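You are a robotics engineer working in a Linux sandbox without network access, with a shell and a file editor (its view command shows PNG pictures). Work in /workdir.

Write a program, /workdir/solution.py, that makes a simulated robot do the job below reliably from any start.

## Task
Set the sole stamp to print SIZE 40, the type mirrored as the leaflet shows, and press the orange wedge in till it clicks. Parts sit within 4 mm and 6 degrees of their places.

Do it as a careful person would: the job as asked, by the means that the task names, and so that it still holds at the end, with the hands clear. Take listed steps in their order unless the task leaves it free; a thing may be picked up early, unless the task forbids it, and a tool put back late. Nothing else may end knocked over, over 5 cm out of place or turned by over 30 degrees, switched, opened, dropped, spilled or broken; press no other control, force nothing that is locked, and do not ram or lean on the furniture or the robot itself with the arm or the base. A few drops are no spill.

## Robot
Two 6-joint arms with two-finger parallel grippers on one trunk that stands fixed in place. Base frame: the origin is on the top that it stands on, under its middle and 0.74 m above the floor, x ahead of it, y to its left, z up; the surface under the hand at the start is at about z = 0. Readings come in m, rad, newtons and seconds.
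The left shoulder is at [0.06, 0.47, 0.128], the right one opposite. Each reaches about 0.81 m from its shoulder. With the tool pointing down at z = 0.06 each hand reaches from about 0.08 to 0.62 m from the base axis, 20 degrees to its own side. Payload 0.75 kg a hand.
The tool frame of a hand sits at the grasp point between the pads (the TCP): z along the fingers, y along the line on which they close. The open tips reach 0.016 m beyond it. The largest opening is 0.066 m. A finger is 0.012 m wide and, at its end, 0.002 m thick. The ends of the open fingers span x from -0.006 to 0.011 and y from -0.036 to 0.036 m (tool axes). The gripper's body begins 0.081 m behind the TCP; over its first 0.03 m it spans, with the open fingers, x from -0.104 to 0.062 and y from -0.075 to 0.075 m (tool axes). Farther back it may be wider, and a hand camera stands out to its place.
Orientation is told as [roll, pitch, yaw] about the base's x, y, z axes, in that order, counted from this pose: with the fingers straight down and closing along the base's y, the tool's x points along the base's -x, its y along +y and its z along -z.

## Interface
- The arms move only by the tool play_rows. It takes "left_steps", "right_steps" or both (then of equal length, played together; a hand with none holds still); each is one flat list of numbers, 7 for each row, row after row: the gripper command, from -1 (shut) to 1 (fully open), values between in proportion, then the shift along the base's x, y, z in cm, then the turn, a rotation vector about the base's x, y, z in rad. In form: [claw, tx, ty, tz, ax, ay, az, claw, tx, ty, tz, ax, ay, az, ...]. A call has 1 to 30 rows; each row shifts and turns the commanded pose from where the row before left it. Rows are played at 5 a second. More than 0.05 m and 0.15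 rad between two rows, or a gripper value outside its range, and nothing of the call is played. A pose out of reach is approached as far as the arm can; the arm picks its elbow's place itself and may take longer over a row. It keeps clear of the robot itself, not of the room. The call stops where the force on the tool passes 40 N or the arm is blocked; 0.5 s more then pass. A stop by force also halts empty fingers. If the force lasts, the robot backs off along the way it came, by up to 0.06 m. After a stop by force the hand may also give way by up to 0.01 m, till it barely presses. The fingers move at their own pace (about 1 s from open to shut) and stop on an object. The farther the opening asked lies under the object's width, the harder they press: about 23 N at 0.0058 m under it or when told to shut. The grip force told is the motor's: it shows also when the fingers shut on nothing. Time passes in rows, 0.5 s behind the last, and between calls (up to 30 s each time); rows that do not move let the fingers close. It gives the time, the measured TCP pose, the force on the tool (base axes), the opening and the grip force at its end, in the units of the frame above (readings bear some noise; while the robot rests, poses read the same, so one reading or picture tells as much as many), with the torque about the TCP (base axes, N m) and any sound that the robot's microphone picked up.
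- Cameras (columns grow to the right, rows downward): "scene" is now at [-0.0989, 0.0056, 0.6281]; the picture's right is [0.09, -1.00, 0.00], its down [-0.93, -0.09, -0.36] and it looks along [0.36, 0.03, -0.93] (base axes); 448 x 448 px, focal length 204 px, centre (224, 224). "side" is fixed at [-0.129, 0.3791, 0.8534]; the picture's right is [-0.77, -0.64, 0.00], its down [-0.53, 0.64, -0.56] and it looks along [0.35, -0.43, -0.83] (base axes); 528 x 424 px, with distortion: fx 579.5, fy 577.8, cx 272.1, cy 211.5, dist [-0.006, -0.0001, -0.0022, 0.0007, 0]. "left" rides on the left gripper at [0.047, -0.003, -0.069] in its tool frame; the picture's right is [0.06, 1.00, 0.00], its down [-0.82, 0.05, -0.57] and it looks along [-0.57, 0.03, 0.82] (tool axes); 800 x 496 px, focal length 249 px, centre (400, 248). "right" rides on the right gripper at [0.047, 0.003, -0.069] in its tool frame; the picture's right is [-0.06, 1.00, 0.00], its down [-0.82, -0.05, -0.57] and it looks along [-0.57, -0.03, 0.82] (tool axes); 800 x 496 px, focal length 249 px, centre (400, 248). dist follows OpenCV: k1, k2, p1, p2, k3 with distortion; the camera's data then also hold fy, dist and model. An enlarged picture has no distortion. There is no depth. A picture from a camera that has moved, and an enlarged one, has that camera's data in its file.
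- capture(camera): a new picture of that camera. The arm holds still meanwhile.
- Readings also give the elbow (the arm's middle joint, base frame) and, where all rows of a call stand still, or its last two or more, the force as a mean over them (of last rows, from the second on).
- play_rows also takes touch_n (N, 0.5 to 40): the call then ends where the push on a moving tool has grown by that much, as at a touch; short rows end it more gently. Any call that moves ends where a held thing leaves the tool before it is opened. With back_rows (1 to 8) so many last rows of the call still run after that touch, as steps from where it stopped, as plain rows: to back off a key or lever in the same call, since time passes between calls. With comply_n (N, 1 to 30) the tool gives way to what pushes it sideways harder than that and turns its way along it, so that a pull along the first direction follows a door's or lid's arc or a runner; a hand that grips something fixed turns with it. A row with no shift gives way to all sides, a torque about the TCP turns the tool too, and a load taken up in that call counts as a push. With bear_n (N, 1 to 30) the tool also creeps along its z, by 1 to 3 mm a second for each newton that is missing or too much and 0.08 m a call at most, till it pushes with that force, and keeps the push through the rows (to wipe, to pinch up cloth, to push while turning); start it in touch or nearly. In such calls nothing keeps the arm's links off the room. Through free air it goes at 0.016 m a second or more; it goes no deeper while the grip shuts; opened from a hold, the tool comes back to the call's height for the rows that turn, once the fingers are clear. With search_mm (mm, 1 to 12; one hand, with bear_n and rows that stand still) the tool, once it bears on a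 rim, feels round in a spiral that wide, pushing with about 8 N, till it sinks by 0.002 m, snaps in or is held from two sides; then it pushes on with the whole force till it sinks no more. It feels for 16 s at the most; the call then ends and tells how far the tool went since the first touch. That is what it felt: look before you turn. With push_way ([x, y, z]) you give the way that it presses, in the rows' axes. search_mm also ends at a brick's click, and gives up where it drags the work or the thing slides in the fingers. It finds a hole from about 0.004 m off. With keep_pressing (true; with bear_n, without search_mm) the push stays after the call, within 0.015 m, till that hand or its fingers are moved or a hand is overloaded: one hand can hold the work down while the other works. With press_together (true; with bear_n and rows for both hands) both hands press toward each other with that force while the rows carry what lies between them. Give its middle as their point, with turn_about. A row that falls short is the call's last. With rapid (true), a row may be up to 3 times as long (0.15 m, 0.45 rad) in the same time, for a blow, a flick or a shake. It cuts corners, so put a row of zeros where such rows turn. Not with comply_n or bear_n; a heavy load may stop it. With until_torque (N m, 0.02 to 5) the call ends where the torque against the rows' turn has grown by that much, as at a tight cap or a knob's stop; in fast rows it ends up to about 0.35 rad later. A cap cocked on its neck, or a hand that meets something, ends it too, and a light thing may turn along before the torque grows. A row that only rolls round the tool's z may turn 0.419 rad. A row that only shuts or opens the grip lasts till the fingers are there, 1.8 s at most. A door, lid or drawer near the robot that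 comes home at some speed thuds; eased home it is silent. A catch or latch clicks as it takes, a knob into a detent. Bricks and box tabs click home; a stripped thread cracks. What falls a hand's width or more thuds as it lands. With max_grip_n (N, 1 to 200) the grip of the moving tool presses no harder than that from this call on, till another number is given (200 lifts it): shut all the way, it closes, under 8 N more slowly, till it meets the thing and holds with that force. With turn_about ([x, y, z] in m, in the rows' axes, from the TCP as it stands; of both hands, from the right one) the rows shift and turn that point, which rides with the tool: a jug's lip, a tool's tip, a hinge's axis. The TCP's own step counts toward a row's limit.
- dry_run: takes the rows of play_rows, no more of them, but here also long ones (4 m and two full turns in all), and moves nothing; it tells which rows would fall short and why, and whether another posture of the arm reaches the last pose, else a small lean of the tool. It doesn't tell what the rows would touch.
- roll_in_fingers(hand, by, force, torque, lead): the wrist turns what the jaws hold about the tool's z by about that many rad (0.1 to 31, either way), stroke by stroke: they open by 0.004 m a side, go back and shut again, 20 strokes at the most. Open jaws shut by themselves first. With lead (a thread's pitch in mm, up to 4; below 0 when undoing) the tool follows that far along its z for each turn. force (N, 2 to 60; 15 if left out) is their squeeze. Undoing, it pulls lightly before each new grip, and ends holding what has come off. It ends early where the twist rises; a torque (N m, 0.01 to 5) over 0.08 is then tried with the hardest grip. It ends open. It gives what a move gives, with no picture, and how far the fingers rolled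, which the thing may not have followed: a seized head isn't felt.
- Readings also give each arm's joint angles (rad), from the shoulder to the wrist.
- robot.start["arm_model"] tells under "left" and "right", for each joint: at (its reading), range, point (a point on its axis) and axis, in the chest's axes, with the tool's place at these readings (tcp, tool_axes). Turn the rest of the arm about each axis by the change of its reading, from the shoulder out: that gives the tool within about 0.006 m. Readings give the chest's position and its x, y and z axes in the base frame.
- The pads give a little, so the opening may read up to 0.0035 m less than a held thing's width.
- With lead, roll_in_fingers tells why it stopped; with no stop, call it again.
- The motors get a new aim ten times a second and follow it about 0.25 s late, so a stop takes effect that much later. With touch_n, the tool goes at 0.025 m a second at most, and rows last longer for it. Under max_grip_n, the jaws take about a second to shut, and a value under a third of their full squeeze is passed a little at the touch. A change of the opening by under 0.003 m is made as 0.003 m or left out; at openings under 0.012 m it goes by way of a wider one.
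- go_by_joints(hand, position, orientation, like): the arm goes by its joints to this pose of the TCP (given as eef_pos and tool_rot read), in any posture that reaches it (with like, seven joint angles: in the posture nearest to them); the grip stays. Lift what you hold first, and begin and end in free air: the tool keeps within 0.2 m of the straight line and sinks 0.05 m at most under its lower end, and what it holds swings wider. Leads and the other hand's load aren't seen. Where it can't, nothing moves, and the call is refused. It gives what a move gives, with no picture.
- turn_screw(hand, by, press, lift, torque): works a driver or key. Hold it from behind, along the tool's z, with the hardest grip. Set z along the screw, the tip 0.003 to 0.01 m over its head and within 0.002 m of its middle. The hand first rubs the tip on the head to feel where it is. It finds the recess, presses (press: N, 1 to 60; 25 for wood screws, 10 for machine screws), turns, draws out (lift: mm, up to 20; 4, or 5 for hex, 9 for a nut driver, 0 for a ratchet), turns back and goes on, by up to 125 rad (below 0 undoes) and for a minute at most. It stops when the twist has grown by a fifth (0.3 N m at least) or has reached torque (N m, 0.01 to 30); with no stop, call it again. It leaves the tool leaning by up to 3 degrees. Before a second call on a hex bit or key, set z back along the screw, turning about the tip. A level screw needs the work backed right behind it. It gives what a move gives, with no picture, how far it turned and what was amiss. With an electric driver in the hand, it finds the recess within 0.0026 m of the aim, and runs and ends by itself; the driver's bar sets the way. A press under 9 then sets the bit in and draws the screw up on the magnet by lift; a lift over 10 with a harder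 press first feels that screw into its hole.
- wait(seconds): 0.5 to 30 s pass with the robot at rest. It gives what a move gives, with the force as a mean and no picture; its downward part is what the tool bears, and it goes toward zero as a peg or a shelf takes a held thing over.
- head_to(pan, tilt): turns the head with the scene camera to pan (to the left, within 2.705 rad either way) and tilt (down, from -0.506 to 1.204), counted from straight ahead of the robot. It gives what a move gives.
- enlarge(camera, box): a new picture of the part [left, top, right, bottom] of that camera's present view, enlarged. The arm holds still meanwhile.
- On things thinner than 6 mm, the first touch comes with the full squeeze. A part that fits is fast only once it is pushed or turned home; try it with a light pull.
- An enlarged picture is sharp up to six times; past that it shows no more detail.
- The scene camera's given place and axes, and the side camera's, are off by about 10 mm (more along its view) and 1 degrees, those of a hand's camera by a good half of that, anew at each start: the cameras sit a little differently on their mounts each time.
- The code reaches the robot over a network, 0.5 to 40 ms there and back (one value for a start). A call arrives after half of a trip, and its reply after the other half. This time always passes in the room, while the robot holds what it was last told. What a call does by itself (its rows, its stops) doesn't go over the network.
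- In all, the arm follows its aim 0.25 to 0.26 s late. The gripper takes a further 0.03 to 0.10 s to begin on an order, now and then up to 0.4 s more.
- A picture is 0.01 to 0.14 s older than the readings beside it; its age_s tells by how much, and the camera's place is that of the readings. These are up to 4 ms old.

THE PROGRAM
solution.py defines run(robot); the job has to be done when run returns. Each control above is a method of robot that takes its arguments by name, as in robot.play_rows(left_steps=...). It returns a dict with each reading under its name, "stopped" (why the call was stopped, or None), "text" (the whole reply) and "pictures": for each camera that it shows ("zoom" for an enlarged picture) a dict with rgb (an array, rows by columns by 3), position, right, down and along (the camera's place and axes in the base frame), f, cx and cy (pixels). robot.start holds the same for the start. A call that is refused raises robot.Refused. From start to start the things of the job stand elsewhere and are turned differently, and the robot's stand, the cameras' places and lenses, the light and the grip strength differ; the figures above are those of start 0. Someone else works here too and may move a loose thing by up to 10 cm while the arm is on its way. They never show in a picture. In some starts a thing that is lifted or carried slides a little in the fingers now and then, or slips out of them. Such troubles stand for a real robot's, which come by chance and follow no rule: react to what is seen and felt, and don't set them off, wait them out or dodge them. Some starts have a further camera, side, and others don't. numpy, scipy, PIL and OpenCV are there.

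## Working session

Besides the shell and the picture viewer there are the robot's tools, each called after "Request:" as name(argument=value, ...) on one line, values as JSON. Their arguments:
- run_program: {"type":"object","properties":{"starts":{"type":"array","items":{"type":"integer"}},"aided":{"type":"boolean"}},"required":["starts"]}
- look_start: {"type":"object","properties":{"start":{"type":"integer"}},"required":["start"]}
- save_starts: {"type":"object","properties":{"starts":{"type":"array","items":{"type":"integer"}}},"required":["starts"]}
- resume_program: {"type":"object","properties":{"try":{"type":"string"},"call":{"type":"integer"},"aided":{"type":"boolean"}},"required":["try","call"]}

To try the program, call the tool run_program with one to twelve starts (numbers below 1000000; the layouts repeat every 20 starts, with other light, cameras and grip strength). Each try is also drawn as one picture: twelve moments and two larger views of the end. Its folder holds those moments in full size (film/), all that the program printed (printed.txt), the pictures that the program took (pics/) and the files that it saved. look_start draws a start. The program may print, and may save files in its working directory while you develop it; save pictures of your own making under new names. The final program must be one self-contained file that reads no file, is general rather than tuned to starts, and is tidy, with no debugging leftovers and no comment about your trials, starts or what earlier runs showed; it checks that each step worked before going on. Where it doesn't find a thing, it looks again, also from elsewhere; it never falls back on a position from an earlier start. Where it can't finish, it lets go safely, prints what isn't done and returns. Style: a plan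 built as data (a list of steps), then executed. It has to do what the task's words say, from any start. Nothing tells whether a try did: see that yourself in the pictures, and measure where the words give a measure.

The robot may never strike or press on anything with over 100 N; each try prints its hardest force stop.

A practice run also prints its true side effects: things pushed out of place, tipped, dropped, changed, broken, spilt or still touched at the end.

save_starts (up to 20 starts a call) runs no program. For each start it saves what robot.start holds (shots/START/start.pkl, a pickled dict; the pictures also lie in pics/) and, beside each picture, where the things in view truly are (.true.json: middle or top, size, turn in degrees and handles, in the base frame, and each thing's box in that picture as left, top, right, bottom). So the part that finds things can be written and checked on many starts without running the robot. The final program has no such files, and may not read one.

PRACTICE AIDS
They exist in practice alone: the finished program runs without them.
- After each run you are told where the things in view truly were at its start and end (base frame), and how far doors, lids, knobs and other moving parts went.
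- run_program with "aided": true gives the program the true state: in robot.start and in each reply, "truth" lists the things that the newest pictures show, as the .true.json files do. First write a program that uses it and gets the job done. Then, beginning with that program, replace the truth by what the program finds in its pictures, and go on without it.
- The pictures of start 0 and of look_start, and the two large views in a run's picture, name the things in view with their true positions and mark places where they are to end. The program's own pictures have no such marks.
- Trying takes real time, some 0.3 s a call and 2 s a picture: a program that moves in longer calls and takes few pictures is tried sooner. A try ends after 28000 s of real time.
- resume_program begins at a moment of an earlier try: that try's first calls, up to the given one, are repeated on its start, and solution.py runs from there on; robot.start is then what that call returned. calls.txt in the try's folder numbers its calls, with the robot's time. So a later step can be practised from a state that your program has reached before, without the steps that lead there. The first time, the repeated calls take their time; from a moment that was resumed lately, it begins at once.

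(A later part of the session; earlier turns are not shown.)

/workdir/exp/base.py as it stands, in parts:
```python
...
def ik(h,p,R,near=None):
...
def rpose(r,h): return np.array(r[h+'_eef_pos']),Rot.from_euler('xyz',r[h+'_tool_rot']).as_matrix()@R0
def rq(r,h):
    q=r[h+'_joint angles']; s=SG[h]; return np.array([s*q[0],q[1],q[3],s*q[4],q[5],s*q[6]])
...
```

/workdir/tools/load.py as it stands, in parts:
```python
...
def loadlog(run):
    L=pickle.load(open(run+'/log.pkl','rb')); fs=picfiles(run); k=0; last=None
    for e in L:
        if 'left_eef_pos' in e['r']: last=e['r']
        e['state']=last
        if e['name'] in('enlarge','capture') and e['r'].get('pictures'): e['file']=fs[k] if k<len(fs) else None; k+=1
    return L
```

```bash
cd /workdir; cat src/a_geometry.py src/b_models.py src/c_edges.py
```

```text
import itertools
from dataclasses import dataclass, field

import cv2
import numpy as np
from scipy.optimize import least_squares
from scipy.spatial import ConvexHull
from scipy.spatial.transform import Rotation

MM = 0.001
DEG = np.pi / 180
X, Y, Z = np.eye(3)


# ---------------------------------------------------------------- rigid poses

def rot(vector):
    return cv2.Rodrigues(np.asarray(vector, float))[0]


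def rotvec(R):
    return Rotation.from_matrix(R[:3, :3]).as_rotvec()


def pose(R=None, p=(0, 0, 0)):
    T = np.eye(4)
    if R is not None:
        T[:3, :3] = R
    T[:3, 3] = p
    return T


def inv(T):
    return pose(T[:3, :3].T, -T[:3, :3].T @ T[:3, 3])


def apply(T, points):
    return np.asarray(points) @ T[:3, :3].T + T[:3, 3]


def nudged(T, change):
    """T turned about its own origin by change[3:] and shifted by change[:3]."""
    return pose(rot(change[3:]) @ T[:3, :3], T[:3, 3] + change[:3])


def shifted(T, shift):
    return pose(T[:3, :3], T[:3, 3] + shift)


def difference(A, B):
    """The change for which nudged(B, change) is A."""
    return np.r_[A[:3, 3] - B[:3, 3], rotvec(A[:3, :3] @ B[:3, :3].T)]


def norm(v):
    return float(np.linalg.norm(v))


def unit(v):
    return v / np.maximum(np.linalg.norm(v, axis=-1, keepdims=True), 1e-12)


def angle(a, b):
    return float(np.arccos(np.clip(unit(a) @ unit(b), -1, 1)))


def wrap(a):
    return (a + np.pi) % (2 * np.pi) - np.pi


def turn_onto(a, b):
    """The shortest rotation that takes direction a to direction b."""
    return rot(unit(np.cross(a, b)) * angle(a, b))


def box_corners(low, high):
    return np.array(list(itertools.product(*zip(low, high))), float)


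class Solid:
    """A convex body: its corners, face planes and sharp edges."""

    def __init__(self, points):
        points = np.asarray(points, float)
        hull = ConvexHull(points)
        self.corners = points[hull.vertices]
        planes = []
        for plane in hull.equations:
            if not any(plane[:3] @ other[:3] > 0.9999 for other in planes):
                planes.append(plane)
        self.planes = np.array(planes)
        on = np.abs(self.heights(self.corners)) < 2e-5
        self.edges, self.edge_faces = [], []
        for i, j in itertools.combinations(range(len(self.corners)), 2):
            faces = np.flatnonzero(on[i] & on[j])
            if len(faces) == 2:
                self.edges.append(self.corners[[i, j]])
                self.edge_faces.append(faces)
        self.edges, self.edge_faces = np.array(self.edges), np.array(self.edge_faces)

    def heights(self, points):
        return points @ self.planes[:, :3].T + self.planes[:, 3]

    def distance(self, points):
        """Distance of points from the body, or a little less; below zero inside."""
        return self.heights(points).max(axis=-1)

    def hides(self, eye, points, margin=0.0):
        """Which points the body, grown by margin, covers as seen from eye."""
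        start = self.heights(eye) - margin
        slope = self.heights(points) - margin - start
        with np.errstate(divide="ignore", invalid="ignore"):
            cross = -start / slope
        enter = np.where(slope < 0, cross, -np.inf).max(axis=1)
        leave = np.where(slope >= 0, cross, np.inf).min(axis=1)
        return np.maximum(enter, 0) < np.minimum(leave, 1)


# ---------------------------------------------------------------- the things of the job

DARK, LIGHT = np.full(3, -0.5), np.full(3, 0.5)
BRASS, ORANGE, BROWN = np.array([-1, 2, -1]), np.array([1.2, -1.2, 0]), np.array([0.8, 0, -0.8])


def rectangle(low, high, height, cue=None):
    """The four edges of a level rectangle, as lines of a model."""
    (x0, y0), (x1, y1) = low, high
    corners = np.array([(x0, y0, height), (x1, y0, height), (x1, y1, height), (x0, y1, height)])
    return [(corners[k], corners[(k + 1) % 4], way, cue) for k, way in enumerate((-Y, X, Y, -X))]


class Body(Solid):
    """A convex thing of one colour."""

    def __init__(self, points, cue):
        super().__init__(points)
        self.cue = cue
        self.low, self.high = self.corners.min(axis=0), self.corners.max(axis=0)

    def lines(self, eye):
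        middles = self.edges.mean(axis=1)
        normals = self.planes[self.edge_faces, :3]
        facing = np.einsum("efc,ec->ef", normals, unit(eye - middles))
        lines = []
        for ends, middle, pair, (one, other) in zip(self.edges, middles, normals, facing):
            if one * other <= 0:
                lines.append((*ends, pair.sum(axis=0), self.cue))
            elif min(one, other) > 0.12 and pair[0] @ pair[1] < 0.5:
                lines.append((*ends, middle, None))
        return lines


def tapered(width, depth, height, taper, inset, cue):
    """A block about its middle, whose foot narrows by inset (x, y) over the length taper; in mm."""
    half = np.array([width, depth, height]) / 2
    block = box_corners(-half + taper * Z, half)
    foot = box_corners(-half + (*inset, 0), half * (1, 1, -1) - (*inset, 0))
    return Body(np.vstack([block, foot]) * MM, cue)


class Holder:
    """The origin lies in the middle of the slot's mouth; the row runs along x and reads upright to y."""

    height = 26 * MM
    slot = np.array([60.7, 11.75, 13.0]) * MM
    strip = np.array([(-60, -29), (60, -24)]) * MM
    body = Body(box_corners((-85, -32, -26), (85, 32, 0)) * MM, DARK)
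    tab = Solid(box_corners((-30, 32, -22), (30, 62, -8)) * MM)
    screws = [Solid(box_corners((x - 4.5, y - 4.5, 0), (x + 4.5, y + 4.5, 2)) * MM)
              for x in (-76, 76) for y in (-22.5, 22.5)]

    def lines(self, eye):
        lines = [line for line in self.body.lines(eye)
                 if not (eye[1] > 0 and max(line[0][2], line[1][2]) < -0.01 and min(line[0][1], line[1][1]) > 0)]
        lines += rectangle(*self.strip, 0.5 * MM, 0.5 * BRASS)
        for start, end, way, _ in rectangle(-self.slot[:2], self.slot[:2], 0):
            lines.append((start, end, way, DARK if unit(eye - start) @ way < -0.05 else None))
        return lines


HOLDER = Holder()


# ---------------------------------------------------------------- fitting models to pictures

def camera_pose(picture):
    axes = np.column_stack([picture["right"], picture["down"], picture["along"]])
    return pose(Rotation.from_matrix(axes).as_matrix(), picture["position"])


class Shot:
    """A picture with its pinhole camera, and the bodies that may cover parts of it."""

    def __init__(self, picture, camera=None, covers=()):
        self.camera = camera_pose(picture) if camera is None else camera
        self.covers = list(covers)
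        self.f = float(picture["f"])
        self.centre = np.array([picture["cx"], picture["cy"]], float) - 0.5
        self.rgb = cv2.GaussianBlur(np.asarray(picture["rgb"], np.float32), (0, 0), 0.7)
        self.log = np.log(self.rgb + 8)
        self.size = np.array(self.rgb.shape[1::-1])

    @property
    def eye(self):
        return self.camera[:3, 3]

    def project(self, points):
        local = (np.asarray(points) - self.eye) @ self.camera[:3, :3]
        return local[..., :2] / np.maximum(local[..., 2:], 1e-3) * self.f + self.centre

    def rays(self, pixels):
        flat = (np.asarray(pixels, float) - self.centre) / self.f
        return np.concatenate([flat, np.ones_like(flat[..., :1])], axis=-1) @ self.camera[:3, :3].T

    def on_level(self, pixels, height):
        rays = self.rays(pixels)
        return self.eye + rays * (height - self.eye[2]) / np.minimum(rays[..., 2:], -1e-3)

    def scale_at(self, point):
        """Pixels to a metre at that point."""
        return self.f / max((point - self.eye) @ self.camera[:3, 2], 1e-3)

    def inside(self, pixels, border=3):
        return np.all((pixels > border) & (pixels < self.size - 1 - border), axis=-1)

    def shows(self, points, others=()):
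        seen = self.inside(self.project(points))
        for solid, T, margin in self.covers + list(others):
            back = inv(T)
            seen &= ~solid.hides(apply(back, self.eye), apply(back, points), margin)
        return seen


def sample(image, pixels):
    """Values of an image at a two-dimensional array of pixels."""
    return cv2.remap(image, pixels.astype(np.float32), None, cv2.INTER_LINEAR,
                     borderMode=cv2.BORDER_REPLICATE)


class Outline:
    """Points along those edges of a model that a shot shows.

    A model's lines(eye) lists (start, end, outward, cue); the cue weighs the log colour
    channels to a value that falls outward across the edge, or is None if any step will do.
    """

    def __init__(self, shot, model, T, others=(), count=260):
        lines = model.lines(apply(inv(T), shot.eye))
        ends = np.array([line[:2] for line in lines])
        lengths = np.linalg.norm(np.diff(shot.project(apply(T, ends)), axis=1)[:, 0], axis=1)
        lengths = np.minimum(lengths, 900)
        numbers = np.maximum((lengths / max(lengths.sum() / count, 2.0)).astype(int), lengths > 5)
        line = np.repeat(np.arange(len(lines)), numbers)
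        along = np.concatenate([(np.arange(n) + 1) / (n + 1) for n in numbers])
        points = ends[line, 0] + (ends[line, 1] - ends[line, 0]) * along[:, None]
        self.expected = len(points)
        keep = shot.shows(apply(T, points), others) if len(points) else np.zeros(0, bool)
        self.line, self.points = line[keep], points[keep]
        self.tangents = unit(ends[:, 1] - ends[:, 0])[self.line]
        self.outward = np.array([item[2] for item in lines], float)[self.line]
        self.cues = np.array([(0, 0, 0) if item[3] is None else item[3] for item in lines],
                             np.float32)[self.line]
        self.shot = shot

    def pixels(self, T):
        """The points in the picture, and the outward normals of their edges."""
        def place(points):
            return self.shot.project(apply(T, points))
        at = place(self.points)
        way = unit(place(self.points + 1e-4 * self.tangents) - at)
        normals = np.column_stack([-way[:, 1], way[:, 0]])
        flip = np.sum(normals * (place(self.points + 1e-4 * self.outward) - at), axis=1) < 0
        return at, np.where(flip[:, None], -normals, normals)

    def strength(self, steps):
        """From 0 to 1: how well colour steps (points, any, 3) agree with the cues."""
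        cued = -np.einsum("nsc,nc->ns", steps, self.cues)
        value = np.where(self.cues.any(axis=1)[:, None], cued, np.linalg.norm(steps, axis=2))
        return np.maximum(value, 0) / (np.maximum(value, 0) + 0.12)

    def trace(self, T, reach):
        """Where each point's edge lies in the picture, within reach pixels of the model's."""
        at, normals = self.pixels(T)
        offsets = np.arange(-int(reach) - 3, int(reach) + 4, dtype=float)
        grid = at[:, None] + normals[:, None] * offsets[None, :, None]
        sideways = np.column_stack([normals[:, 1], -normals[:, 0]])[:, None]
        spread = 2.0 if np.ptp(at, axis=0).max() > 90 else 1.0
        profile = sum(sample(self.shot.rgb, grid + k * spread * sideways) for k in (-1, 0, 1)) / 3
        slope = profile[:, 2:] - profile[:, :-2]
        logs = np.log(profile + 8)
        strength = self.strength(logs[:, 2:] - logs[:, :-2])
        sharp = np.linalg.norm(slope, axis=2)
        peak = (sharp[:, 1:-1] >= sharp[:, 2:]) & (sharp[:, 1:-1] > sharp[:, :-2])
        strength = np.maximum.reduce([strength[:, 1:-1], strength[:, 2:], strength[:, :-2]]) * peak
        offsets = offsets[2:-2]
        best = np.argmax(strength ** 2 * np.exp(-(offsets / reach) ** 2), axis=1)
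        rows = np.arange(len(at))
        before, top, after = (sharp[rows, best + k] for k in range(3))
        fine = np.clip(0.5 * (before - after) / np.minimum(before - 2 * top + after, -1e-6), -1, 1)
        return at + normals * (offsets[best] + fine)[:, None], normals, strength[rows, best]


@dataclass
class Fit:
    T: np.ndarray
    support: float = 0.0
    seen: float = 0.0
    stretch: float = 1.0
    spread: np.ndarray = field(default_factory=lambda: np.ones(6))


def stiffness(shift, turn):
    """The weights of a prior with these spreads (each one value or three, in base axes)."""
    return np.diag(1 / np.r_[np.broadcast_to(shift, 3), np.broadcast_to(turn, 3)])


def stretched(T, factor):
    return T @ np.diag([factor, 1, 1, 1])


def refine(shot, model, T, prior, reaches=(6, 4, 3, 2, 2), others=(), stretchy=False, anchor=None):
    """Move a model from T on, held to anchor by the prior, till its edges lie on the picture's."""
    anchor = T if anchor is None else anchor
    factor = 1.0
    hold = np.zeros((7, 7))
    hold[:6, :6], hold[6, 6] = prior.T @ prior, 1 / (0.25 if stretchy else 1e-5) ** 2
    for reach in reaches:
        outline = Outline(shot, model, T, others)
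        if len(outline.points) < 12:
            return Fit(T)
        targets, normals, strength = outline.trace(stretched(T, factor), reach)
        trust = np.clip((strength - 0.2) / 0.4, 0, 1) / np.sqrt(np.bincount(outline.line)[outline.line])
        for _ in range(3):
            points = apply(stretched(T, factor), outline.points)
            local = (points - shot.eye) @ shot.camera[:3, :3]
            miss = np.sum((shot.project(points) - targets) * normals, axis=1)
            inward = -np.sum(normals * local[:, :2], axis=1) / local[:, 2]
            pull = np.column_stack([normals, inward]) * shot.f / local[:, 2:] @ shot.camera[:3, :3].T
            J = np.column_stack([pull, np.cross(points - T[:3, 3], pull),
                                 pull @ T[:3, 0] * outline.points[:, 0]])
            weight = trust / (1 + (miss / (0.3 * reach)) ** 2) ** 2 / 0.5 ** 2
            normal = J.T @ (J * weight[:, None]) + hold
            away = np.r_[difference(T, anchor), factor - 1]
            step = -np.linalg.solve(normal, J.T @ (weight * miss) + hold @ away)
            T, factor = nudged(T, step[:6]), factor + step[6]
    miss = np.sum((outline.pixels(stretched(T, factor))[0] - targets) * normals, axis=1)
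    tolerance = max(0.7, 0.12 * MM * shot.scale_at(T[:3, 3]))
    found = np.clip((strength - 0.15) / 0.25, 0, 1) * np.exp(-0.5 * (miss / tolerance) ** 2)
    return Fit(T, float(found.mean()), len(found) / outline.expected, factor,
               np.sqrt(np.diag(np.linalg.inv(normal)))[:6])


def sweep(shot, model, T, radius, turn, zoom, others=(), keep=3):
    """The poses near T, up to radius aside, at which a model's edges meet most colour steps."""
    outline = Outline(shot, model, T, others, count=130)
    if len(outline.points) < 12:
        return []
    at, normals = outline.pixels(T)
    span = radius * shot.scale_at(T[:3, 3])
    extent = np.ptp(at, axis=0).max() / 2
    cell = max(1.5, span / 16, extent / 70)
    blurred = cv2.GaussianBlur(shot.log, (0, 0), 0.6 * cell)
    ticks = np.arange(-np.ceil(span / cell), np.ceil(span / cell) + 1) * cell
    shifts = np.stack(np.meshgrid(ticks, ticks), axis=-1).reshape(-1, 2)
    middle = apply(T, outline.points.mean(axis=0))
    sight = middle - shot.eye

    def steps_of(limit):
        n = min(int(limit * extent / (2 * cell) + 0.5), 2)
        return np.linspace(-limit, limit, 2 * n + 1) if n else [0.0]

    found = []
    for spin, farther in itertools.product(steps_of(turn), steps_of(zoom)):
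        moved = pose(rot(unit(sight) * spin), middle + sight * farther) @ pose(p=-middle) @ T
        at, normals = outline.pixels(moved)
        grid = at[:, None] + shifts[None]
        step = cell * normals[:, None]
        strength = outline.strength(sample(blurred, grid + step) - sample(blurred, grid - step))
        score = (strength ** 2).mean(axis=0).reshape(len(ticks), -1).astype(np.float32)
        peaks = np.flatnonzero(score == cv2.dilate(score, np.ones((3, 3))))
        found += [(score.flat[k], shifts[k], moved) for k in peaks]
    chosen = []
    for _, shift, moved in sorted(found, key=lambda item: -item[0]):
        if all(norm(shift - other) > 2.5 * cell for other, _ in chosen):
            chosen.append((shift, moved))
            if len(chosen) == keep:
                break
    centre = shot.project(middle)
    return [(pose(turn_onto(sight, shot.rays(centre + shift)), shot.eye) @ pose(p=-shot.eye) @ moved, cell)
            for shift, moved in chosen]


def locate(shot, model, T, prior, radius, turn=3 * DEG, zoom=0.04, others=(), keep=3):
    """The best fit of a model that is expected within radius of T."""
    best = Fit(T)
    for start, cell in sweep(shot, model, T, radius, turn, zoom, others, keep):
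        wide = max(3.0 * cell, 5)
        fit = refine(shot, model, start, prior, (wide, wide, 0.6 * wide, 0.3 * wide + 1.5, 2.5, 2),
                     others, anchor=T)
        if fit.support > best.support:
            best = fit
        if best.support > 0.8:
            break
    return best
```

```bash
cd /workdir; cat exp/base.py exp/e1.py exp/e2.py; cat tools/dev.py tools/load.py tools/mont.py
```

```text
import numpy as np, pickle
from scipy.spatial.transform import Rotation as Rot
R0=np.diag([-1.,1,-1])
def Rz(a): c,s=np.cos(a),np.sin(a); return np.array([[c,-s,0],[s,c,0],[0,0,1.]])
def Ry(a): c,s=np.cos(a),np.sin(a); return np.array([[c,0,s],[0,1.,0],[-s,0,c]])
def Rx(a): c,s=np.cos(a),np.sin(a); return np.array([[1.,0,0],[0,c,-s],[0,s,c]])
def wrap(a): return (a+np.pi)%(2*np.pi)-np.pi
SH={'left':np.array([0.06,0.47,0.128]),'right':np.array([0.06,-0.47,0.128])}
SG={'left':-1,'right':1}
UP=np.array([0.05955,0,0.3]); FO=0.3; HA=0.1997
def fk(h,a):
    Ra=Rz(a[0]); Rb=Ra@Ry(a[1]); Rc=Rb@Ry(a[2]); R=Rc@Rz(a[3])@Ry(a[4])@Rz(a[5])
    return SH[h]+Rb@UP+Rc[:,2]*FO+R[:,2]*HA,R
def ik(h,p,R,near=None):
    w=p-R[:,2]*HA-SH[h]; a0=np.arctan2(w[1],w[0]); r=np.hypot(w[0],w[1]); d=np.linalg.norm(w)
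    L=np.linalg.norm(UP); b=np.arctan2(UP[0],UP[2])
    c=(d*d-L*L-FO*FO)/(2*L*FO)
    if abs(c)>1: return None
    e=np.arccos(c); a2=e+b
    a1=np.arctan2(r,w[2])-np.arctan2(FO*np.sin(e),L+FO*np.cos(e))-b
    M=(Rz(a0)@Ry(a1+a2)).T@R
    a4=np.arccos(np.clip(M[2,2],-1,1)); a3=np.arctan2(M[1,2],M[0,2]); a5=np.arctan2(M[2,1],-M[2,0])
    s=[np.array([a0,a1,a2,a3,a4,a5]),np.array([a0,a1,a2,wrap(a3+np.pi),-a4,wrap(a5+np.pi)])]
    if near is None: return s[0]
    return min(s,key=lambda x:np.abs(x-near).sum())
def rpose(r,h): return np.array(r[h+'_eef_pos']),Rot.from_euler('xyz',r[h+'_tool_rot']).as_matrix()@R0
def rq(r,h):
    q=r[h+'_joint angles']; s=SG[h]; return np.array([s*q[0],q[1],q[3],s*q[4],q[5],s*q[6]])
class Dev:
    def __init__(s,robot):
        s.robot=robot; s.r=robot.start; s.log=[]; s.n=0
        s.cmd={h:rpose(s.r,h) for h in SH}; s.qc={h:ik(h,*s.cmd[h],rq(s.r,h)) for h in SH}; s.g={h:1.0 for h in SH}
        s.add('start',{},s.r)
    def add(s,name,kw,r,tag=None):
        d={k:v for k,v in r.items() if k!='pictures'}
        d['pictures']={c:{k:v for k,v in p.items() if k!='rgb'} for c,p in r.get('pictures',{}).items()}
        s.log.append(dict(n=s.n,name=name,kw=kw,r=d,qc={h:s.qc[h].copy() for h in SH},tag=tag))
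    def call(s,name,tag=None,**kw):
        r=getattr(s.robot,name)(**kw); s.n+=1
        if 'left_eef_pos' in r: s.r=r
        s.add(name,kw,r,tag); return r
    def save(s): pickle.dump(s.log,open('log.pkl','wb'))
    def path(s,h,qs,g=None,tag=None,**kw):
        if g is not None: s.g[h]=g
        for k in range(0,len(qs),30):
            rows=[]
            for q in qs[k:k+30]:
                p,R=fk(h,q); p0,Ra=s.cmd[h]
                rows+=[s.g[h]]+list((p-p0)*100)+list(Rot.from_matrix(R@Ra.T).as_rotvec())
                s.cmd[h]=(p,R); s.qc[h]=np.array(q)
            r=s.call('play_rows',tag=tag,**{h+'_steps':rows},**kw)
            if r['stopped']: print('STOP',r['stopped'])
        return r
    def toq(s,h,q,g=None,tag=None,hold=0,**kw):
        q0=s.qc[h]
        for n in range(1,200):
            qs=[q0+(q-q0)*k/n for k in range(n+1)]; P=[fk(h,x) for x in qs]
            if all(np.linalg.norm(a[0]-b[0])<0.035 and Rot.from_matrix(a[1]@b[1].T).magnitude()<0.14 for a,b in zip(P,P[1:])): break
        return s.path(h,qs[1:]+[q]*hold,g,tag,**kw)
    def to(s,h,p,R,**kw): return s.toq(h,ik(h,np.array(p,float),R,s.qc[h]),**kw)
    def qm(s,h): return ik(h,*rpose(s.r,h),rq(s.r,h))
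    def zoom(s,h,P,k,tag=None):
        pic=s.robot.start['pictures'][h]; p0,Ra=rpose(s.robot.start,h); p,R=rpose(s.r,h)
        P=Ra@(R.T@(np.array(P)-p))+p0
        d=P-pic['position']; z=d@pic['along']
        u,v=pic['cx']+pic['f']*(d@pic['right'])/z, pic['cy']+pic['f']*(d@pic['down'])/z
        w,hh=400/k,248/k
        u=min(max(u,w),800-w); v=min(max(v,hh),496-hh)
        return s.call('enlarge',tag=tag,camera=h,box=[u-w,v-hh,u+w,v+hh])
def tool(yaw,pitch=0,roll=0): return Rz(yaw)@Ry(pitch)@Rx(roll)@R0
def run(robot):
    D=Dev(robot); rng=np.random.default_rng(0)
    hc=[np.array(t['centre']) for t in robot.start['truth'] if t['name']=='type holder'][0]
    D.to('left',(0.2,0.35,0.25),tool(0)); D.to('right',(0.2,-0.35,0.25),tool(0))
    for h in('right','left'):
        s=SG[h]
        for g in (1,0.3,-0.3,-1,1):
            D.path(h,[D.qc[h]]*6,g=g)
            D.call('enlarge',tag='finger',camera=h,box=[280,130,520,279])
        D.to(h,hc+(0,0,0.2),tool(s*0.9))
        k=0
        yaws=np.linspace(-2.2,2.2,14)
        for yaw in yaws:
            for t in range(200):
                R=tool(s*1.0+yaw,rng.uniform(-0.5,0.5),rng.uniform(-0.15,0.15))
                cam=hc+(0,0,0.014)-(R@np.array([np.sin(a:=rng.uniform(-0.1,0.15)),0,np.cos(a)]))*rng.uniform(0.17,0.24)
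                p=cam-R@np.array([0.047,0,-0.069])
                q=ik(h,p,R,D.qc[h])
                if q is not None and q[2]>0.6 and 0.4<q[4]<2.1 and abs(q[5])<2.9 and p[2]>0.1 and p[0]<hc[0]+0.09 and p[0]>0.17: break
            else: continue
            D.toq(h,q,hold=2); D.zoom(h,hc,1.5,tag='holder')
        D.to(h,hc+(0,0,0.2),tool(s*0.9))
        q0=ik(h,hc+(0.05,0,0.1),tool(0),D.qc[h]); D.toq(h,q0,hold=2)
        if h=='right':
          for j in range(6):
            for k,v in enumerate([1,2,3,4,5,6,5,4,3,2,1,0,-1,-2,-3,-4,-5,-6,-4,-2,0]):
                q=q0.copy(); q[j]+=v*[0.005,0.005,0.007,0.012,0.012,0.012][j]
                D.path(h,[q],tag=('step',j))
                if k in(5,7,9,11,13,15,17,20): D.zoom(h,hc,1.5,tag=('stepholder',j))
        D.to(h,hc+(0,0,0.2),tool(0))
        D.to(h,(0.2,-s*0.35,0.25),tool(0))
    D.save()
def run(robot):
    D=Dev(robot); rng=np.random.default_rng(0)
    truth={t['name']:t for t in robot.start['truth']}
    D.to('left',(0.22,0.42,0.28),tool(0)); D.to('right',(0.22,-0.42,0.28),tool(0))
    D.call('head_to',pan=0,tilt=1.0)
    pic=D.call('capture',camera='scene',tag='overview')['pictures']['scene']
    def px(P):
        d=np.array(P)-pic['position']; z=d@pic['along']
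        return np.array([pic['cx']+pic['f']*(d@pic['right'])/z, pic['cy']+pic['f']*(d@pic['down'])/z])
    c=px((0.36,0,0)); w=pic['f']*0.62
    D.call('enlarge',camera='scene',box=[c[0]-w,c[1]-w,c[0]+w,c[1]+w],tag='wide')
    for x in(0.15,0.37):
        for y in(-0.345,-0.17,0,0.17,0.345):
            c=px((x,y,0)); w=max(pic['f']*0.21,38)
            D.call('enlarge',camera='scene',box=[c[0]-w,c[1]-w,c[0]+w,c[1]+w],tag='tile')
    if CLOSE(truth):
      for h in('right','left'):
        for n,t in truth.items():
            if ('type' in n or 'wedge' in n) and 'holder' not in n and (t['centre'][1]>0)==(h=='left'):
                c=np.array(t['centre'])
                for yaw in(0.6*SG[h],2.2*SG[h]):
                    R=tool(yaw); p=c+(0,0,0.05)+R[:,0]*-0.012; p[2]=0.075
                    D.toq(h,ik(h,p,R,D.qc[h]),hold=2); D.zoom(h,c,3.5,tag=('piece',n))
        D.to(h,(0.22,-SG[h]*0.42,0.28),tool(0))
    D.save()
def CLOSE(truth): return round(truth['type holder']['yaw']) in(-174,-96,122,65)
import sys,glob; sys.path.insert(0,'/workdir/tools')
from load import *
for _f in sorted(glob.glob('/workdir/src/*.py')): exec(compile(open(_f).read(),_f,'exec'))
np.set_printoptions(precision=2,suppress=True,linewidth=200)
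def draw(shot,items,im=None,k=1):
    if im is None: im=cv2.resize(np.clip(shot.rgb,0,255).astype('u1'),None,fx=k,fy=k,interpolation=cv2.INTER_CUBIC)
    for model,T,*c in items:
        for l in model.lines(apply(np.linalg.inv(T),shot.eye)):
            u=(shot.project(apply(T,np.array(l[:2])))+0.5)*k-0.5
            if np.abs(u).max()<1e5: cv2.line(im,*[tuple((x*16).astype(int).tolist()) for x in u],c[0] if c else (255,0,0),1,cv2.LINE_AA,4)
    return im
def grid(ims,cols,out='/tmp/a.png',size=None):
    if size: ims=[cv2.resize(i,size,interpolation=cv2.INTER_AREA) for i in ims]
    h=max(i.shape[0] for i in ims); w=max(i.shape[1] for i in ims); W=np.zeros((h*((len(ims)+cols-1)//cols),w*cols,3),'u1')
    for k,i in enumerate(ims): W[(k//cols)*h:(k//cols)*h+i.shape[0],(k%cols)*w:(k%cols)*w+i.shape[1]]=i
    Image.fromarray(W).save(out)
def label(im,t):
    im=np.ascontiguousarray(im); cv2.putText(im,t,(2,12),cv2.FONT_HERSHEY_SIMPLEX,0.42,(255,0,255),1,cv2.LINE_AA); return im
def true_holder(truth):
    th=[t for t in truth if t['name']=='type holder'][0]; Rh=rot(Z*th['yaw']*DEG)
    return pose(Rh,np.array(th['centre'])*[1,1,0]+Rh@[0,-0.015,0.026])
import glob, json, pickle, os
import numpy as np
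from PIL import Image
def loadpic(f):
    d=json.load(open(f[:-4]+'.json'))
    d={k:(np.array(v) if isinstance(v,list) else v) for k,v in d.items()}
    d['rgb']=np.array(Image.open(f).convert('RGB')); d['file']=f
    return d
def picfiles(run):
    return [f for f in sorted(glob.glob(run+'/pics/*.png'),key=lambda f:int(os.path.basename(f).split('_')[0])) if not os.path.basename(f).startswith('000_')]
def loadlog(run):
    L=pickle.load(open(run+'/log.pkl','rb')); fs=picfiles(run); k=0; last=None
    for e in L:
        if 'left_eef_pos' in e['r']: last=e['r']
        e['state']=last
        if e['name'] in('enlarge','capture') and e['r'].get('pictures'): e['file']=fs[k] if k<len(fs) else None; k+=1
    return L
import sys
from PIL import Image, ImageDraw
def mont(fs,out,cols=2,scale=1.0):
    ims=[Image.open(f).convert('RGB') for f in fs]
    ims=[i.resize((int(i.width*scale),int(i.height*scale)),Image.LANCZOS) if scale!=1 else i for i in ims]
    w=max(i.width for i in ims); h=max(i.height for i in ims)
    W=Image.new('RGB',(w*cols,h*((len(ims)+cols-1)//cols)))
    for k,i in enumerate(ims):
        ImageDraw.Draw(i).text((3,3),fs[k].split('/')[-1],fill=(255,0,255))
        W.paste(i,((k%cols)*w,(k//cols)*h))
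    W.save(out)
if __name__=='__main__':
    mont(sys.argv[4:],sys.argv[1],int(sys.argv[2]),float(sys.argv[3]))
```

```bash
cd /workdir; cat layouts.txt | head -80; cat shots/0/pics/000_scene.true.json | head -c 2500; ls shots/0 shots/0/pics
```

```text
--- 0 ['left', 'right', 'scene', 'side']
  figure board         [0.235, 0.22, 0.004] [0.18, 0.17, 0.008] -90.0 0 [0.0, 0.008] 
  figure four type     [0.272, 0.352, 0.013] [0.019, 0.022, 0.026] -26.0 0 [0.0, 0.026] 
  figure nought type   [0.317, 0.337, 0.008] [0.015, 0.022, 0.026] 158.0 90 [0.0, 0.015] 
  figure seven type    [0.277, 0.22, 0.021] [0.012, 0.022, 0.026] -90.0 0 [0.008, 0.034] 
  figure three type    [0.205, 0.274, 0.021] [0.02, 0.022, 0.026] -90.0 0 [0.008, 0.034] 
  letter board         [0.235, -0.22, 0.004] [0.18, 0.17, 0.008] -90.0 0 [0.0, 0.008] 
  letter e type        [0.269, -0.257, 0.021] [0.014, 0.022, 0.026] -38.0 0 [0.008, 0.034] 
  letter i type        [0.273, -0.114, 0.006] [0.011, 0.022, 0.026] -82.0 90 [0.0, 0.011] 
  letter l type        [0.205, -0.22, 0.021] [0.013, 0.022, 0.026] -90.0 0 [0.008, 0.034] 
  letter r type        [0.277, -0.22, 0.021] [0.018, 0.022, 0.026] -90.0 0 [0.008, 0.034] 
  letter s type        [0.232, -0.171, 0.021] [0.016, 0.022, 0.026] -139.0 0 [0.008, 0.034] 
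  letter z type        [0.318, -0.286, 0.021] [0.017, 0.022, 0.026] -66.0 0 [0.008, 0.034] 
  lock wedge           [0.313, 0.164, 0.016] [0.016, 0.022, 0.034] -11.0 90 [0.008, 0.024] 
  stamp leaflet        [0.499, 0.051, 0.133] [0.42, 0.193, 0.265] -81.0 0 [0.0, 0.265] 
  type holder          [0.247, 0.021, 0.014] [0.17, 0.094, 0.028] -174.0 0 [0.0, 0.028] 
  type spacer          [0.238, 0.239, 0.02] [0.01, 0.022, 0.023] -95.0 0 [0.008, 0.031] 
--- 1 ['left', 'right', 'scene', 'side']
  figure board         [0.235, 0.22, 0.004] [0.18, 0.17, 0.008] -90.0 0 [0.0, 0.008] 
  figure four type     [0.198, 0.337, 0.013] [0.019, 0.022, 0.026] 10.0 0 [0.0, 0.026] 
  figure nought type   [0.302, 0.168, 0.021] [0.015, 0.022, 0.026] -45.0 0 [0.008, 0.034] 
  figure seven type    [0.277, 0.22, 0.021] [0.012, 0.022, 0.026] -90.0 0 [0.008, 0.034] 
  figure three type    [0.205, 0.274, 0.021] [0.02, 0.022, 0.026] -90.0 0 [0.008, 0.034] 
  letter board         [0.235, -0.22, 0.004] [0.18, 0.17, 0.008] -90.0 0 [0.0, 0.008] 
  letter e type        [0.219, -0.179, 0.021] [0.014, 0.022, 0.026] 87.0 0 [0.008, 0.034] 
  letter i type        [0.325, -0.342, 0.011] [0.011, 0.022, 0.026] 10.0 90 [0.0, 0.022] 
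  letter l type        [0.205, -0.22, 0.021] [0.013, 0.022, 0.026] -90.0 0 [0.008, 0.034] 
  letter r type        [0.277, -0.22, 0.021] [0.018, 0.022, 0.026] -90.0 0 [0.008, 0.034] 
  letter s type        [0.16, -0.26, 0.021] [0.016, 0.022, 0.026] 177.0 0 [0.008, 0.034] 
  letter z type        [0.2, -0.1, 0.011] [0.017, 0.022, 0.026] 171.0 90 [0.0, 0.022] 
  lock wedge           [0.142, 0.226, 0.014] [0.016, 0.022, 0.034] -180.0 109 [0.0, 0.027] 
  stamp leaflet        [0.471, -0.075, 0.133] [0.42, 0.193, 0.265] -89.0 0 [0.0, 0.265] 
  type holder          [0.268, 0.001, 0.014] [0.17, 0.094, 0.028] -96.0 0 [0.0, 0.028] 
  type spacer          [0.245, 0.288, 0.02] [0.01, 0.022, 0.023] -89.0 0 [0.008, 0.031] 
--- 2 ['left', 'right', 'scene', 'side']
  figure board         [0.235, 0.22, 0.004] [0.18, 0.17, 0.008] -90.0 0 [0.0, 0.008] 
  figure four type     [0.247, 0.309, 0.021] [0.019, 0.022, 0.026] -116.0 0 [0.008, 0.034] 
  figure nought type   [0.298, 0.251, 0.021] [0.015, 0.022, 0.026] 38.0 0 [0.008, 0.034] 
  figure seven type    [0.277, 0.22, 0.021] [0.012, 0.022, 0.026] -90.0 0 [0.008, 0.034] 
  figure three type    [0.205, 0.274, 0.021] [0.02, 0.022, 0.026] -90.0 0 [0.008, 0.034] 
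  letter board         [0.235, -0.22, 0.004] [0.18, 0.17, 0.008] -90.0 0 [0.0, 0.008] 
  letter e type        [0.228, -0.278, 0.021] [0.014, 0.022, 0.026] -115.0 0 [0.008, 0.034] 
  letter i type        [0.225, -0.149, 0.021] [0.011, 0.022, 0.026] -71.0 0 [0.008, 0.034] 
  letter l type        [0.205, -0.22, 0.021] [0.013, 0.022, 0.026] -90.0 0 [0.008, 0.034] 
  letter r type        [0.277, -0.22, 0.021] [0.018, 0.022, 0.026] -90.0 0 [0.008, 0.034] 
  letter s type        [0.169, -0.227, 0.021] [0.016, 0.022, 0.026] 0.0 0 [0.008, 0.034] 
  letter z type        [0.134, -0.285, 0.009] [0.017, 0.022, 0.026] -68.0 90 [0.0, 0.017] 
  lock wedge           [0.173, 0.131, 0.016] [0.016, 0.022, 0.034] -94.0 90 [0.008, 0.024] 
  stamp leaflet        [0.465, 0.102, 0.133] [0.42, 0.193, 0.265] -87.0 0 [0.0, 0.265] 
  type holder          [0.184, 0.0, 0.014] [0.17, 0.094, 0.028] 90.0 0 [0.0, 0.028] 
  type spacer          [0.16, 0.263, 0.02] [0.01, 0.022, 0.023] 131.0 0 [0.008, 0.031] 
--- 3 ['left', 'right', 'scene', 'side']
  figure board         [0.225, 0.268, 0.004] [0.18, 0.17, 0.008] -83.0 0 [0.0, 0.008] 
  figure four type     [0.191, 0.406, 0.013] [0.019, 0.022, 0.026] -178.0 0 [0.0, 0.026] 
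  figure nought type   [0.34, 0.212, 0.008] [0.015, 0.022, 0.026] -52.0 90 [0.0, 0.015] 
  figure seven type    [0.267, 0.273, 0.021] [0.012, 0.022, 0.026] -83.0 0 [0.008, 0.034] 
  figure three type    [0.189, 0.318, 0.021] [0.02, 0.022, 0.026] -83.0 0 [0.008, 0.034] 
  letter board         [0.235, -0.17, 0.004] [0.18, 0.17, 0.008] -90.0 0 [0.0, 0.008] 
  letter e type        [0.177, -0.108, 0.021] [0.014, 0.022, 0.026] -110.0 0 [0.008, 0.034] 
  letter i type        [0.161, -0.225, 0.021] [0.011, 0.022, 0.026] 131.0 0 [0.008, 0.034] 
  letter l type        [0.205, -0.17, 0.021] [0.013, 0.022, 0.026] -90.0 0 [0.008, 0.034] 
  letter r type        [0.277, -0.17, 0.021] [0.018, 0.022, 0.026] -90.0 0 [0.008, 0.034] 
  letter s type        [0.344, -0.13, 0.008] [0.016, 0.022, 0.026] -35.0 90 [0.0, 0.016] 
  letter z type        [0.165, -0.181, 0.021] [0.017, 0.022, 0.026] -159.0 0 [0.008, 0.034] 
  lock wedge           [0.314, 0.356, 0.011] [0.016, 0.022, 0.034] 7.0 68 [-0.003, 0.025] 
  stamp leaflet        [0.484, 0.133, 0.133] [0.42, 0.193, 0.265] -91.0 0 [0.0, 0.265] 
  type holder          [0.194, 0.082, 0.014] [0.17, 0.094, 0.028] 177.0 0 [0.0, 0.028] 
  type spacer          [0.234, 0.275, 0.02] [0.01, 0.022, 0.023] 178.0 0 [0.008, 0.031] 
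--- 4 ['left', 'right', 'scene', 'side']
  figure board         [0.335, 0.22, 0.004] [0.18, 0.17, 0.008] -90.0 0 [0.0, 0.008] 
  figure four type     [0.305, 0.22, 0.021] [0.019, 0.022, 0.026] -90.0 0 [0.008, 0.034] 
  figure nought type   [0.264, 0.21, 0.021] [0.015, 0.022, 0.026] 61.0 0 [0.008, 0.034] 
  figure seven type    [0.377, 0.22, 0.021] [0.012, 0.022, 0.026] -90.0 0 [0.008, 0.034] 
  figure three type    [0.305, 0.274, 0.021] [0.02, 0.022, 0.026] -90.0 0 [0.008, 0.034] 
  letter board         [0.335, -0.22, 0.004] [0.18, 0.17, 0.008] -90.0 0 [0.0, 0.008] 
  letter e type        [0.302, -0.332, 0.007] [0.014, 0.022, 0.026] -170.0 90 [0.0, 0.014] 
  letter i type        [0.286, -0.142, 0.021] [0.011, 0.022, 0.026] -130.0 0 [0.008, 0.034] 
  letter l type        [0.305, -0.22, 0.021] [0.013, 0.022, 0.026] -90.0 0 [0.008, 0.034] 
  letter r type        [0.377, -0.22, 0.021] [0.018, 0.022, 0.026] -90.0 0 [0.008, 0.034] 
  letter s type        [0.416, -0.153, 0.021] [0.016, 0.022, 0.026] -64.0 0 [0.008, 0.034] 
{"time_s": 0.0, "things": [{"name": "type holder", "centre": [0.247, 0.021, 0.014], "size": [0.17, 0.094, 0.028], "yaw": -174.0, "tilt": 0, "foot_top_z": [0.0, 0.028], "box": [215, 168, 243, 215]}, {"name": "letter z type", "centre": [0.318, -0.286, 0.021], "size": [0.017, 0.022, 0.026], "yaw": -66.0, "tilt": 0, "foot_top_z": [0.008, 0.034], "box": [313, 175, 323, 185]}, {"name": "letter s type", "centre": [0.232, -0.171, 0.021], "size": [0.016, 0.022, 0.026], "yaw": -139.0, "tilt": 0, "foot_top_z": [0.008, 0.034], "box": [280, 194, 290, 204]}, {"name": "letter e type", "centre": [0.269, -0.257, 0.021], "size": [0.014, 0.022, 0.026], "yaw": -38.0, "tilt": 0, "foot_top_z": [0.008, 0.034], "box": [305, 187, 315, 196]}, {"name": "letter i type", "centre": [0.273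, -0.114, 0.006], "size": [0.011, 0.022, 0.026], "yaw": -82.0, "tilt": 90, "foot_top_z": [0.0, 0.011], "box": [263, 186, 272, 193]}, {"name": "figure four type", "centre": [0.272, 0.352, 0.013], "size": [0.019, 0.022, 0.026], "yaw": -26.0, "tilt": 0, "foot_top_z": [0.0, 0.026], "box": [131, 172, 142, 182]}, {"name": "figure nought type", "centre": [0.317, 0.337, 0.008], "size": [0.015, 0.022, 0.026], "yaw": 158.0, "tilt": 90, "foot_top_z": [0.0, 0.015], "box": [140, 164, 149, 172]}, {"name": "type spacer", "centre": [0.238, 0.239, 0.02], "size": [0.01, 0.022, 0.023], "yaw": -95.0, "tilt": 0, "foot_top_z": [0.008, 0.031], "box": [163, 183, 169, 191]}, {"name": "lock wedge", "centre": [0.313, 0.164, 0.016], "size": [0.016, 0.022, 0.034], "yaw": -11.0, "tilt": 90, "foot_top_z": [0.008, 0.024], "box": [186, 166, 196, 177]}, {"name": "figure seven type", "centre": [0.277, 0.22, 0.021], "size": [0.012, 0.022, 0.026], "yaw": -90.0, "tilt": 0, "foot_top_z": [0.008, 0.034], "box": [170, 173, 176, 182]}, {"name": "letter r type", "centre": [0.277, -0.22, 0.021], "size": [0.018, 0.022, 0.026], "yaw": -90.0, "tilt": 0, "foot_top_z": [0.008, 0.034], "box": [295, 184, 303, 194]}, {"name": "figure three type", "centre": [0.205, 0.274, 0.021], "size": [0.02, 0.022, 0.026], "yaw": -90.0, "tilt": 0, "foot_top_z": [0.008, 0.034], "box": [149, 189, 158, 199]}, {"name": "figure board", "centre": [0.235, 0.22, 0.004], "size": [0.18, 0.17, 0.008], "yaw": -90.0, "tilt": 0, "foot_top_z": [0.0, 0.008], "box": [141, 168, 201, 215]}, {"name": "letter l type", "centre": [0.205, -0.22, 0.021], "size": [0.013, 0.022, 0.026], "yaw": -90.0, "tilt": 0, "foot_top_z": [0.008, 0.034], "box": [297, 203, 303, 212]}, {"name": "letter board",shots/0:
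pics
start.pkl

shots/0/pics:
000_left.json
000_left.png
000_left.true.json
000_right.json
000_right.png
000_right.true.json
000_scene.json
000_scene.png
000_scene.true.json
000_side.json
000_side.png
000_side.true.json
```

View /workdir/start0/pics/000_side.png

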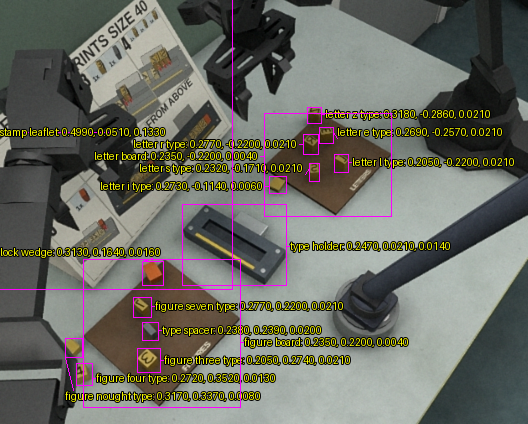

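```bash
cd /workdir; cat > /tmp/an.py <<'E'
exec(open('/workdir/tools/dev.py').read())
exec(open('/workdir/exp/base.py').read())
H=pickle.load(open('runs/005_start0/hfit.pkl','rb'))
print(type(H),len(H)); print(H[0] if isinstance(H,list) else list(H.keys())[:5])
L=loadlog('runs/005_start0')
for j in range(6):
    print('joint',j)
    for e in L:
        if e['tag']==('step',j):
            qm=ik('right',*rpose(e['r'],'right'),rq(e['r'],'right'))
            print('  t%.1f'%e['r']['clock'],'cmd %.1f'%(1000*e['qc']['right'][j]),' meas %.1f'%(1000*qm[j]),' all diff',1000*(e['qc']['right']-qm))
    if j==2: break
E
python3 /tmp/an.py
```

```text
<class 'list'> 76
{'n': 15, 'C': array([[ 0.94,  0.34,  0.08,  0.25],
       [ 0.34, -0.81, -0.47,  0.02],
       [-0.09,  0.47, -0.88,  0.2 ],
       [ 0.  ,  0.  ,  0.  ,  1.  ]]), 'read': array([[ 0.94,  0.31,  0.09,  0.26],
       [ 0.32, -0.81, -0.49,  0.02],
       [-0.08,  0.49, -0.87,  0.19],
       [ 0.  ,  0.  ,  0.  ,  1.  ]]), 'q': 0.9333896078134015, 'file': 'runs/005_start0/pics/018_zoom.png', 'tag': 'holder', 'Th': array([[-0.99,  0.1 ,  0.  ,  0.25],
       [-0.1 , -0.99,  0.  ,  0.04],
       [ 0.  ,  0.  ,  1.  ,  0.03],
       [ 0.  ,  0.  ,  0.  ,  1.  ]]), 'spread': array([0.  , 0.  , 0.  , 0.01, 0.  , 0.  ])}
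joint 0
  t51.1 cmd 1126.1  meas 1127.4  all diff [ -1.31  11.4  -23.68  -0.87  14.08  -1.31]
  t51.8 cmd 1131.1  meas 1127.4  all diff [  3.69  11.4  -24.67  -0.87  15.08  -1.31]
  t52.5 cmd 1136.1  meas 1129.8  all diff [  6.29  11.73 -24.29  -0.93   9.88   0.29]
  t53.3 cmd 1141.1  meas 1136.0  all diff [  5.1   13.6  -33.34   0.    19.73  -0.9 ]
  t54.0 cmd 1146.1  meas 1142.3  all diff [  3.79  10.1  -33.38   1.15  11.63  -2.19]
  t54.7 cmd 1151.1  meas 1145.9  all diff [  5.22  11.38 -34.97   0.87  21.79  -0.79]
  t55.4 cmd 1146.1  meas 1146.0  all diff [  0.05  11.59 -35.69   0.87  22.3   -0.96]
  t56.1 cmd 1141.1  meas 1146.1  all diff [ -4.96  12.15 -31.75  -0.17   8.42  -0.93]
  t56.9 cmd 1136.1  meas 1142.5  all diff [ -6.4   13.37 -37.25  -0.87  25.68  -0.39]
  t57.7 cmd 1131.1  meas 1138.6  all diff [ -7.49  11.69 -33.9    1.21  12.8   -0.49]
  t58.4 cmd 1126.1  meas 1133.9  all diff [ -7.79  11.88 -31.57   0.32   9.85   1.22]
  t59.1 cmd 1121.1  meas 1127.5  all diff [ -6.4    8.51 -24.15   2.12   6.66   0.61]
  t59.9 cmd 1116.1  meas 1124.2  all diff [ -8.11  12.26 -31.24   3.11  17.15   0.86]
  t60.6 cmd 1111.1  meas 1117.4  all diff [ -6.26  10.36 -28.8   -0.94  15.77  -1.25]
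  t61.3 cmd 1106.1  meas 1116.9  all diff [-10.76  10.83 -28.66   5.34  15.96  -0.81]
  t62.0 cmd 1101.1  meas 1107.2  all diff [ -6.14  11.89 -33.9    0.    22.01  -0.14]
  t62.8 cmd 1096.1  meas 1103.5  all diff [ -7.42  10.67 -32.02   0.87  19.55  -0.43]
  t63.5 cmd 1091.1  meas 1099.7  all diff [ -8.62  11.08 -32.43   1.31  18.65   0.36]
  t64.2 cmd 1101.1  meas 1099.8  all diff [  1.3   11.83 -33.8   -0.5   18.39   0.31]
  t64.9 cmd 1111.1  meas 1105.7  all diff [  5.35  12.08 -36.57   0.    24.49  -0.65]
  t65.6 cmd 1121.1  meas 1116.3  all diff [  4.74  10.16 -27.8    1.21   8.23  -0.25]
joint 1
  t66.4 cmd 739.3  meas 722.5  all diff [  4.8   16.76 -34.01   0.    22.24  -0.2 ]
  t67.1 cmd 744.3  meas 721.4  all diff [  4.4   22.84 -39.64   3.04  20.49  -0.64]
  t67.8 cmd 749.3  meas 724.3  all diff [  3.09  24.93 -35.7    3.54  23.03  -0.97]
  t68.5 cmd 754.3  meas 726.9  all diff [  3.1   27.37 -38.72   0.34  23.75   0.1 ]
  t69.2 cmd 759.3  meas 738.8  all diff [  3.08  20.48 -36.93  -2.1   20.46  -0.78]
  t69.9 cmd 764.3  meas 743.5  all diff [  3.2   20.73 -37.8   -0.49  15.77  -1.59]
  t70.6 cmd 759.3  meas 742.1  all diff [  2.62  17.13 -39.91   1.37  21.82  -2.3 ]
  t71.3 cmd 754.3  meas 745.7  all diff [  2.65   8.6  -33.65   1.22  10.15  -2.15]
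  t72.1 cmd 749.3  meas 746.1  all diff [  2.97   3.16 -32.55  -0.57   8.61  -1.76]
  t72.8 cmd 744.3  meas 744.0  all diff [  2.29   0.31 -35.22   0.06  21.65  -2.61]
  t73.5 cmd 739.3  meas 744.4  all diff [  2.63  -5.14 -34.46  -0.    16.88  -2.22]
  t74.2 cmd 734.3  meas 741.0  all diff [  2.53  -6.73 -34.34  -0.01  13.35  -2.32]
  t75.0 cmd 729.3  meas 739.7  all diff [  2.53 -10.45 -34.68  -0.01  12.4   -2.32]
  t75.7 cmd 724.3  meas 731.8  all diff [  2.73  -7.5  -34.64  -2.96  15.19  -2.16]
  t76.4 cmd 719.3  meas 730.3  all diff [  2.15 -11.06 -35.95  -2.1   13.25  -2.74]
  t77.1 cmd 714.3  meas 717.2  all diff [  2.39  -2.97 -36.2   -0.86  20.97  -2.6 ]
  t77.9 cmd 709.3  meas 717.7  all diff [  2.33  -8.42 -34.39   0.32  10.21  -2.66]
  t78.6 cmd 704.3  meas 706.1  all diff [  1.99  -1.79 -36.11   2.5   23.51  -2.97]
  t79.3 cmd 714.3  meas 707.0  all diff [  2.24   7.28 -37.43   2.5   25.76  -2.72]
  t80.0 cmd 724.3  meas 705.4  all diff [  1.91  18.91 -42.67   1.99  25.8   -3.07]
  t80.7 cmd 734.3  meas 715.2  all diff [  2.14  19.12 -40.3    4.43  18.88  -2.91]
joint 2
  t81.5 cmd 833.8  meas 867.6  all diff [  2.39  19.36 -33.74   3.57  20.88  -2.66]
  t82.2 cmd 840.8  meas 870.7  all diff [  2.07  19.79 -29.87   1.22  16.9   -2.94]
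  t82.9 cmd 847.8  meas 885.6  all diff [  1.01  18.96 -37.75   3.33  25.87  -4.05]
  t83.6 cmd 854.8  meas 892.4  all diff [  1.12  19.12 -37.62   1.25  16.06  -3.74]
  t84.3 cmd 861.8  meas 893.4  all diff [  1.85  18.58 -31.57  -0.89  22.06  -2.99]
  t85.0 cmd 868.8  meas 899.1  all diff [  0.87  19.66 -30.26   3.02  23.02  -5.07]
  t85.7 cmd 861.8  meas 903.6  all diff [  1.04  19.09 -41.74   2.46  20.03  -3.78]
  t86.5 cmd 854.8  meas 903.8  all diff [  1.53  19.61 -48.96   1.62  21.54  -3.28]
  t87.2 cmd 847.8  meas 895.8  all diff [  1.13  17.62 -47.96   2.11  19.09  -3.75]
  t87.9 cmd 840.8  meas 884.0  all diff [  0.95  17.31 -43.2    0.93  17.07  -3.98]
  t88.6 cmd 833.8  meas 877.1  all diff [  1.84  18.14 -43.27  -1.13  18.28  -3.1 ]
  t89.3 cmd 826.8  meas 871.0  all diff [  1.08  17.56 -44.15  -1.41  22.6   -3.9 ]
  t90.1 cmd 819.8  meas 859.7  all diff [  0.83  16.29 -39.86  -0.04  14.33  -4.16]
  t90.8 cmd 812.8  meas 856.5  all diff [  1.07  16.57 -43.7   -2.16  17.65  -3.92]
  t91.6 cmd 805.8  meas 851.3  all diff [  0.99  16.08 -45.5   -2.56  18.3    1.01]
  t92.3 cmd 798.8  meas 851.6  all diff [  0.74  18.2  -52.73   2.01  23.06   0.79]
  t93.1 cmd 791.8  meas 834.3  all diff [  1.41  15.81 -42.5   -0.16  14.95   1.51]
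  t93.8 cmd 784.8  meas 826.0  all diff [  0.98  16.64 -41.18  -0.44  15.65   0.19]
  t94.5 cmd 798.8  meas 830.0  all diff [  1.49  16.12 -31.2   -1.41  17.5    1.65]
  t95.2 cmd 812.8  meas 845.7  all diff [  1.    16.02 -32.84   1.6   22.47   1.08]
  t95.9 cmd 826.8  meas 861.1  all diff [  1.4   17.25 -34.28  -1.25  24.2    1.42]
```

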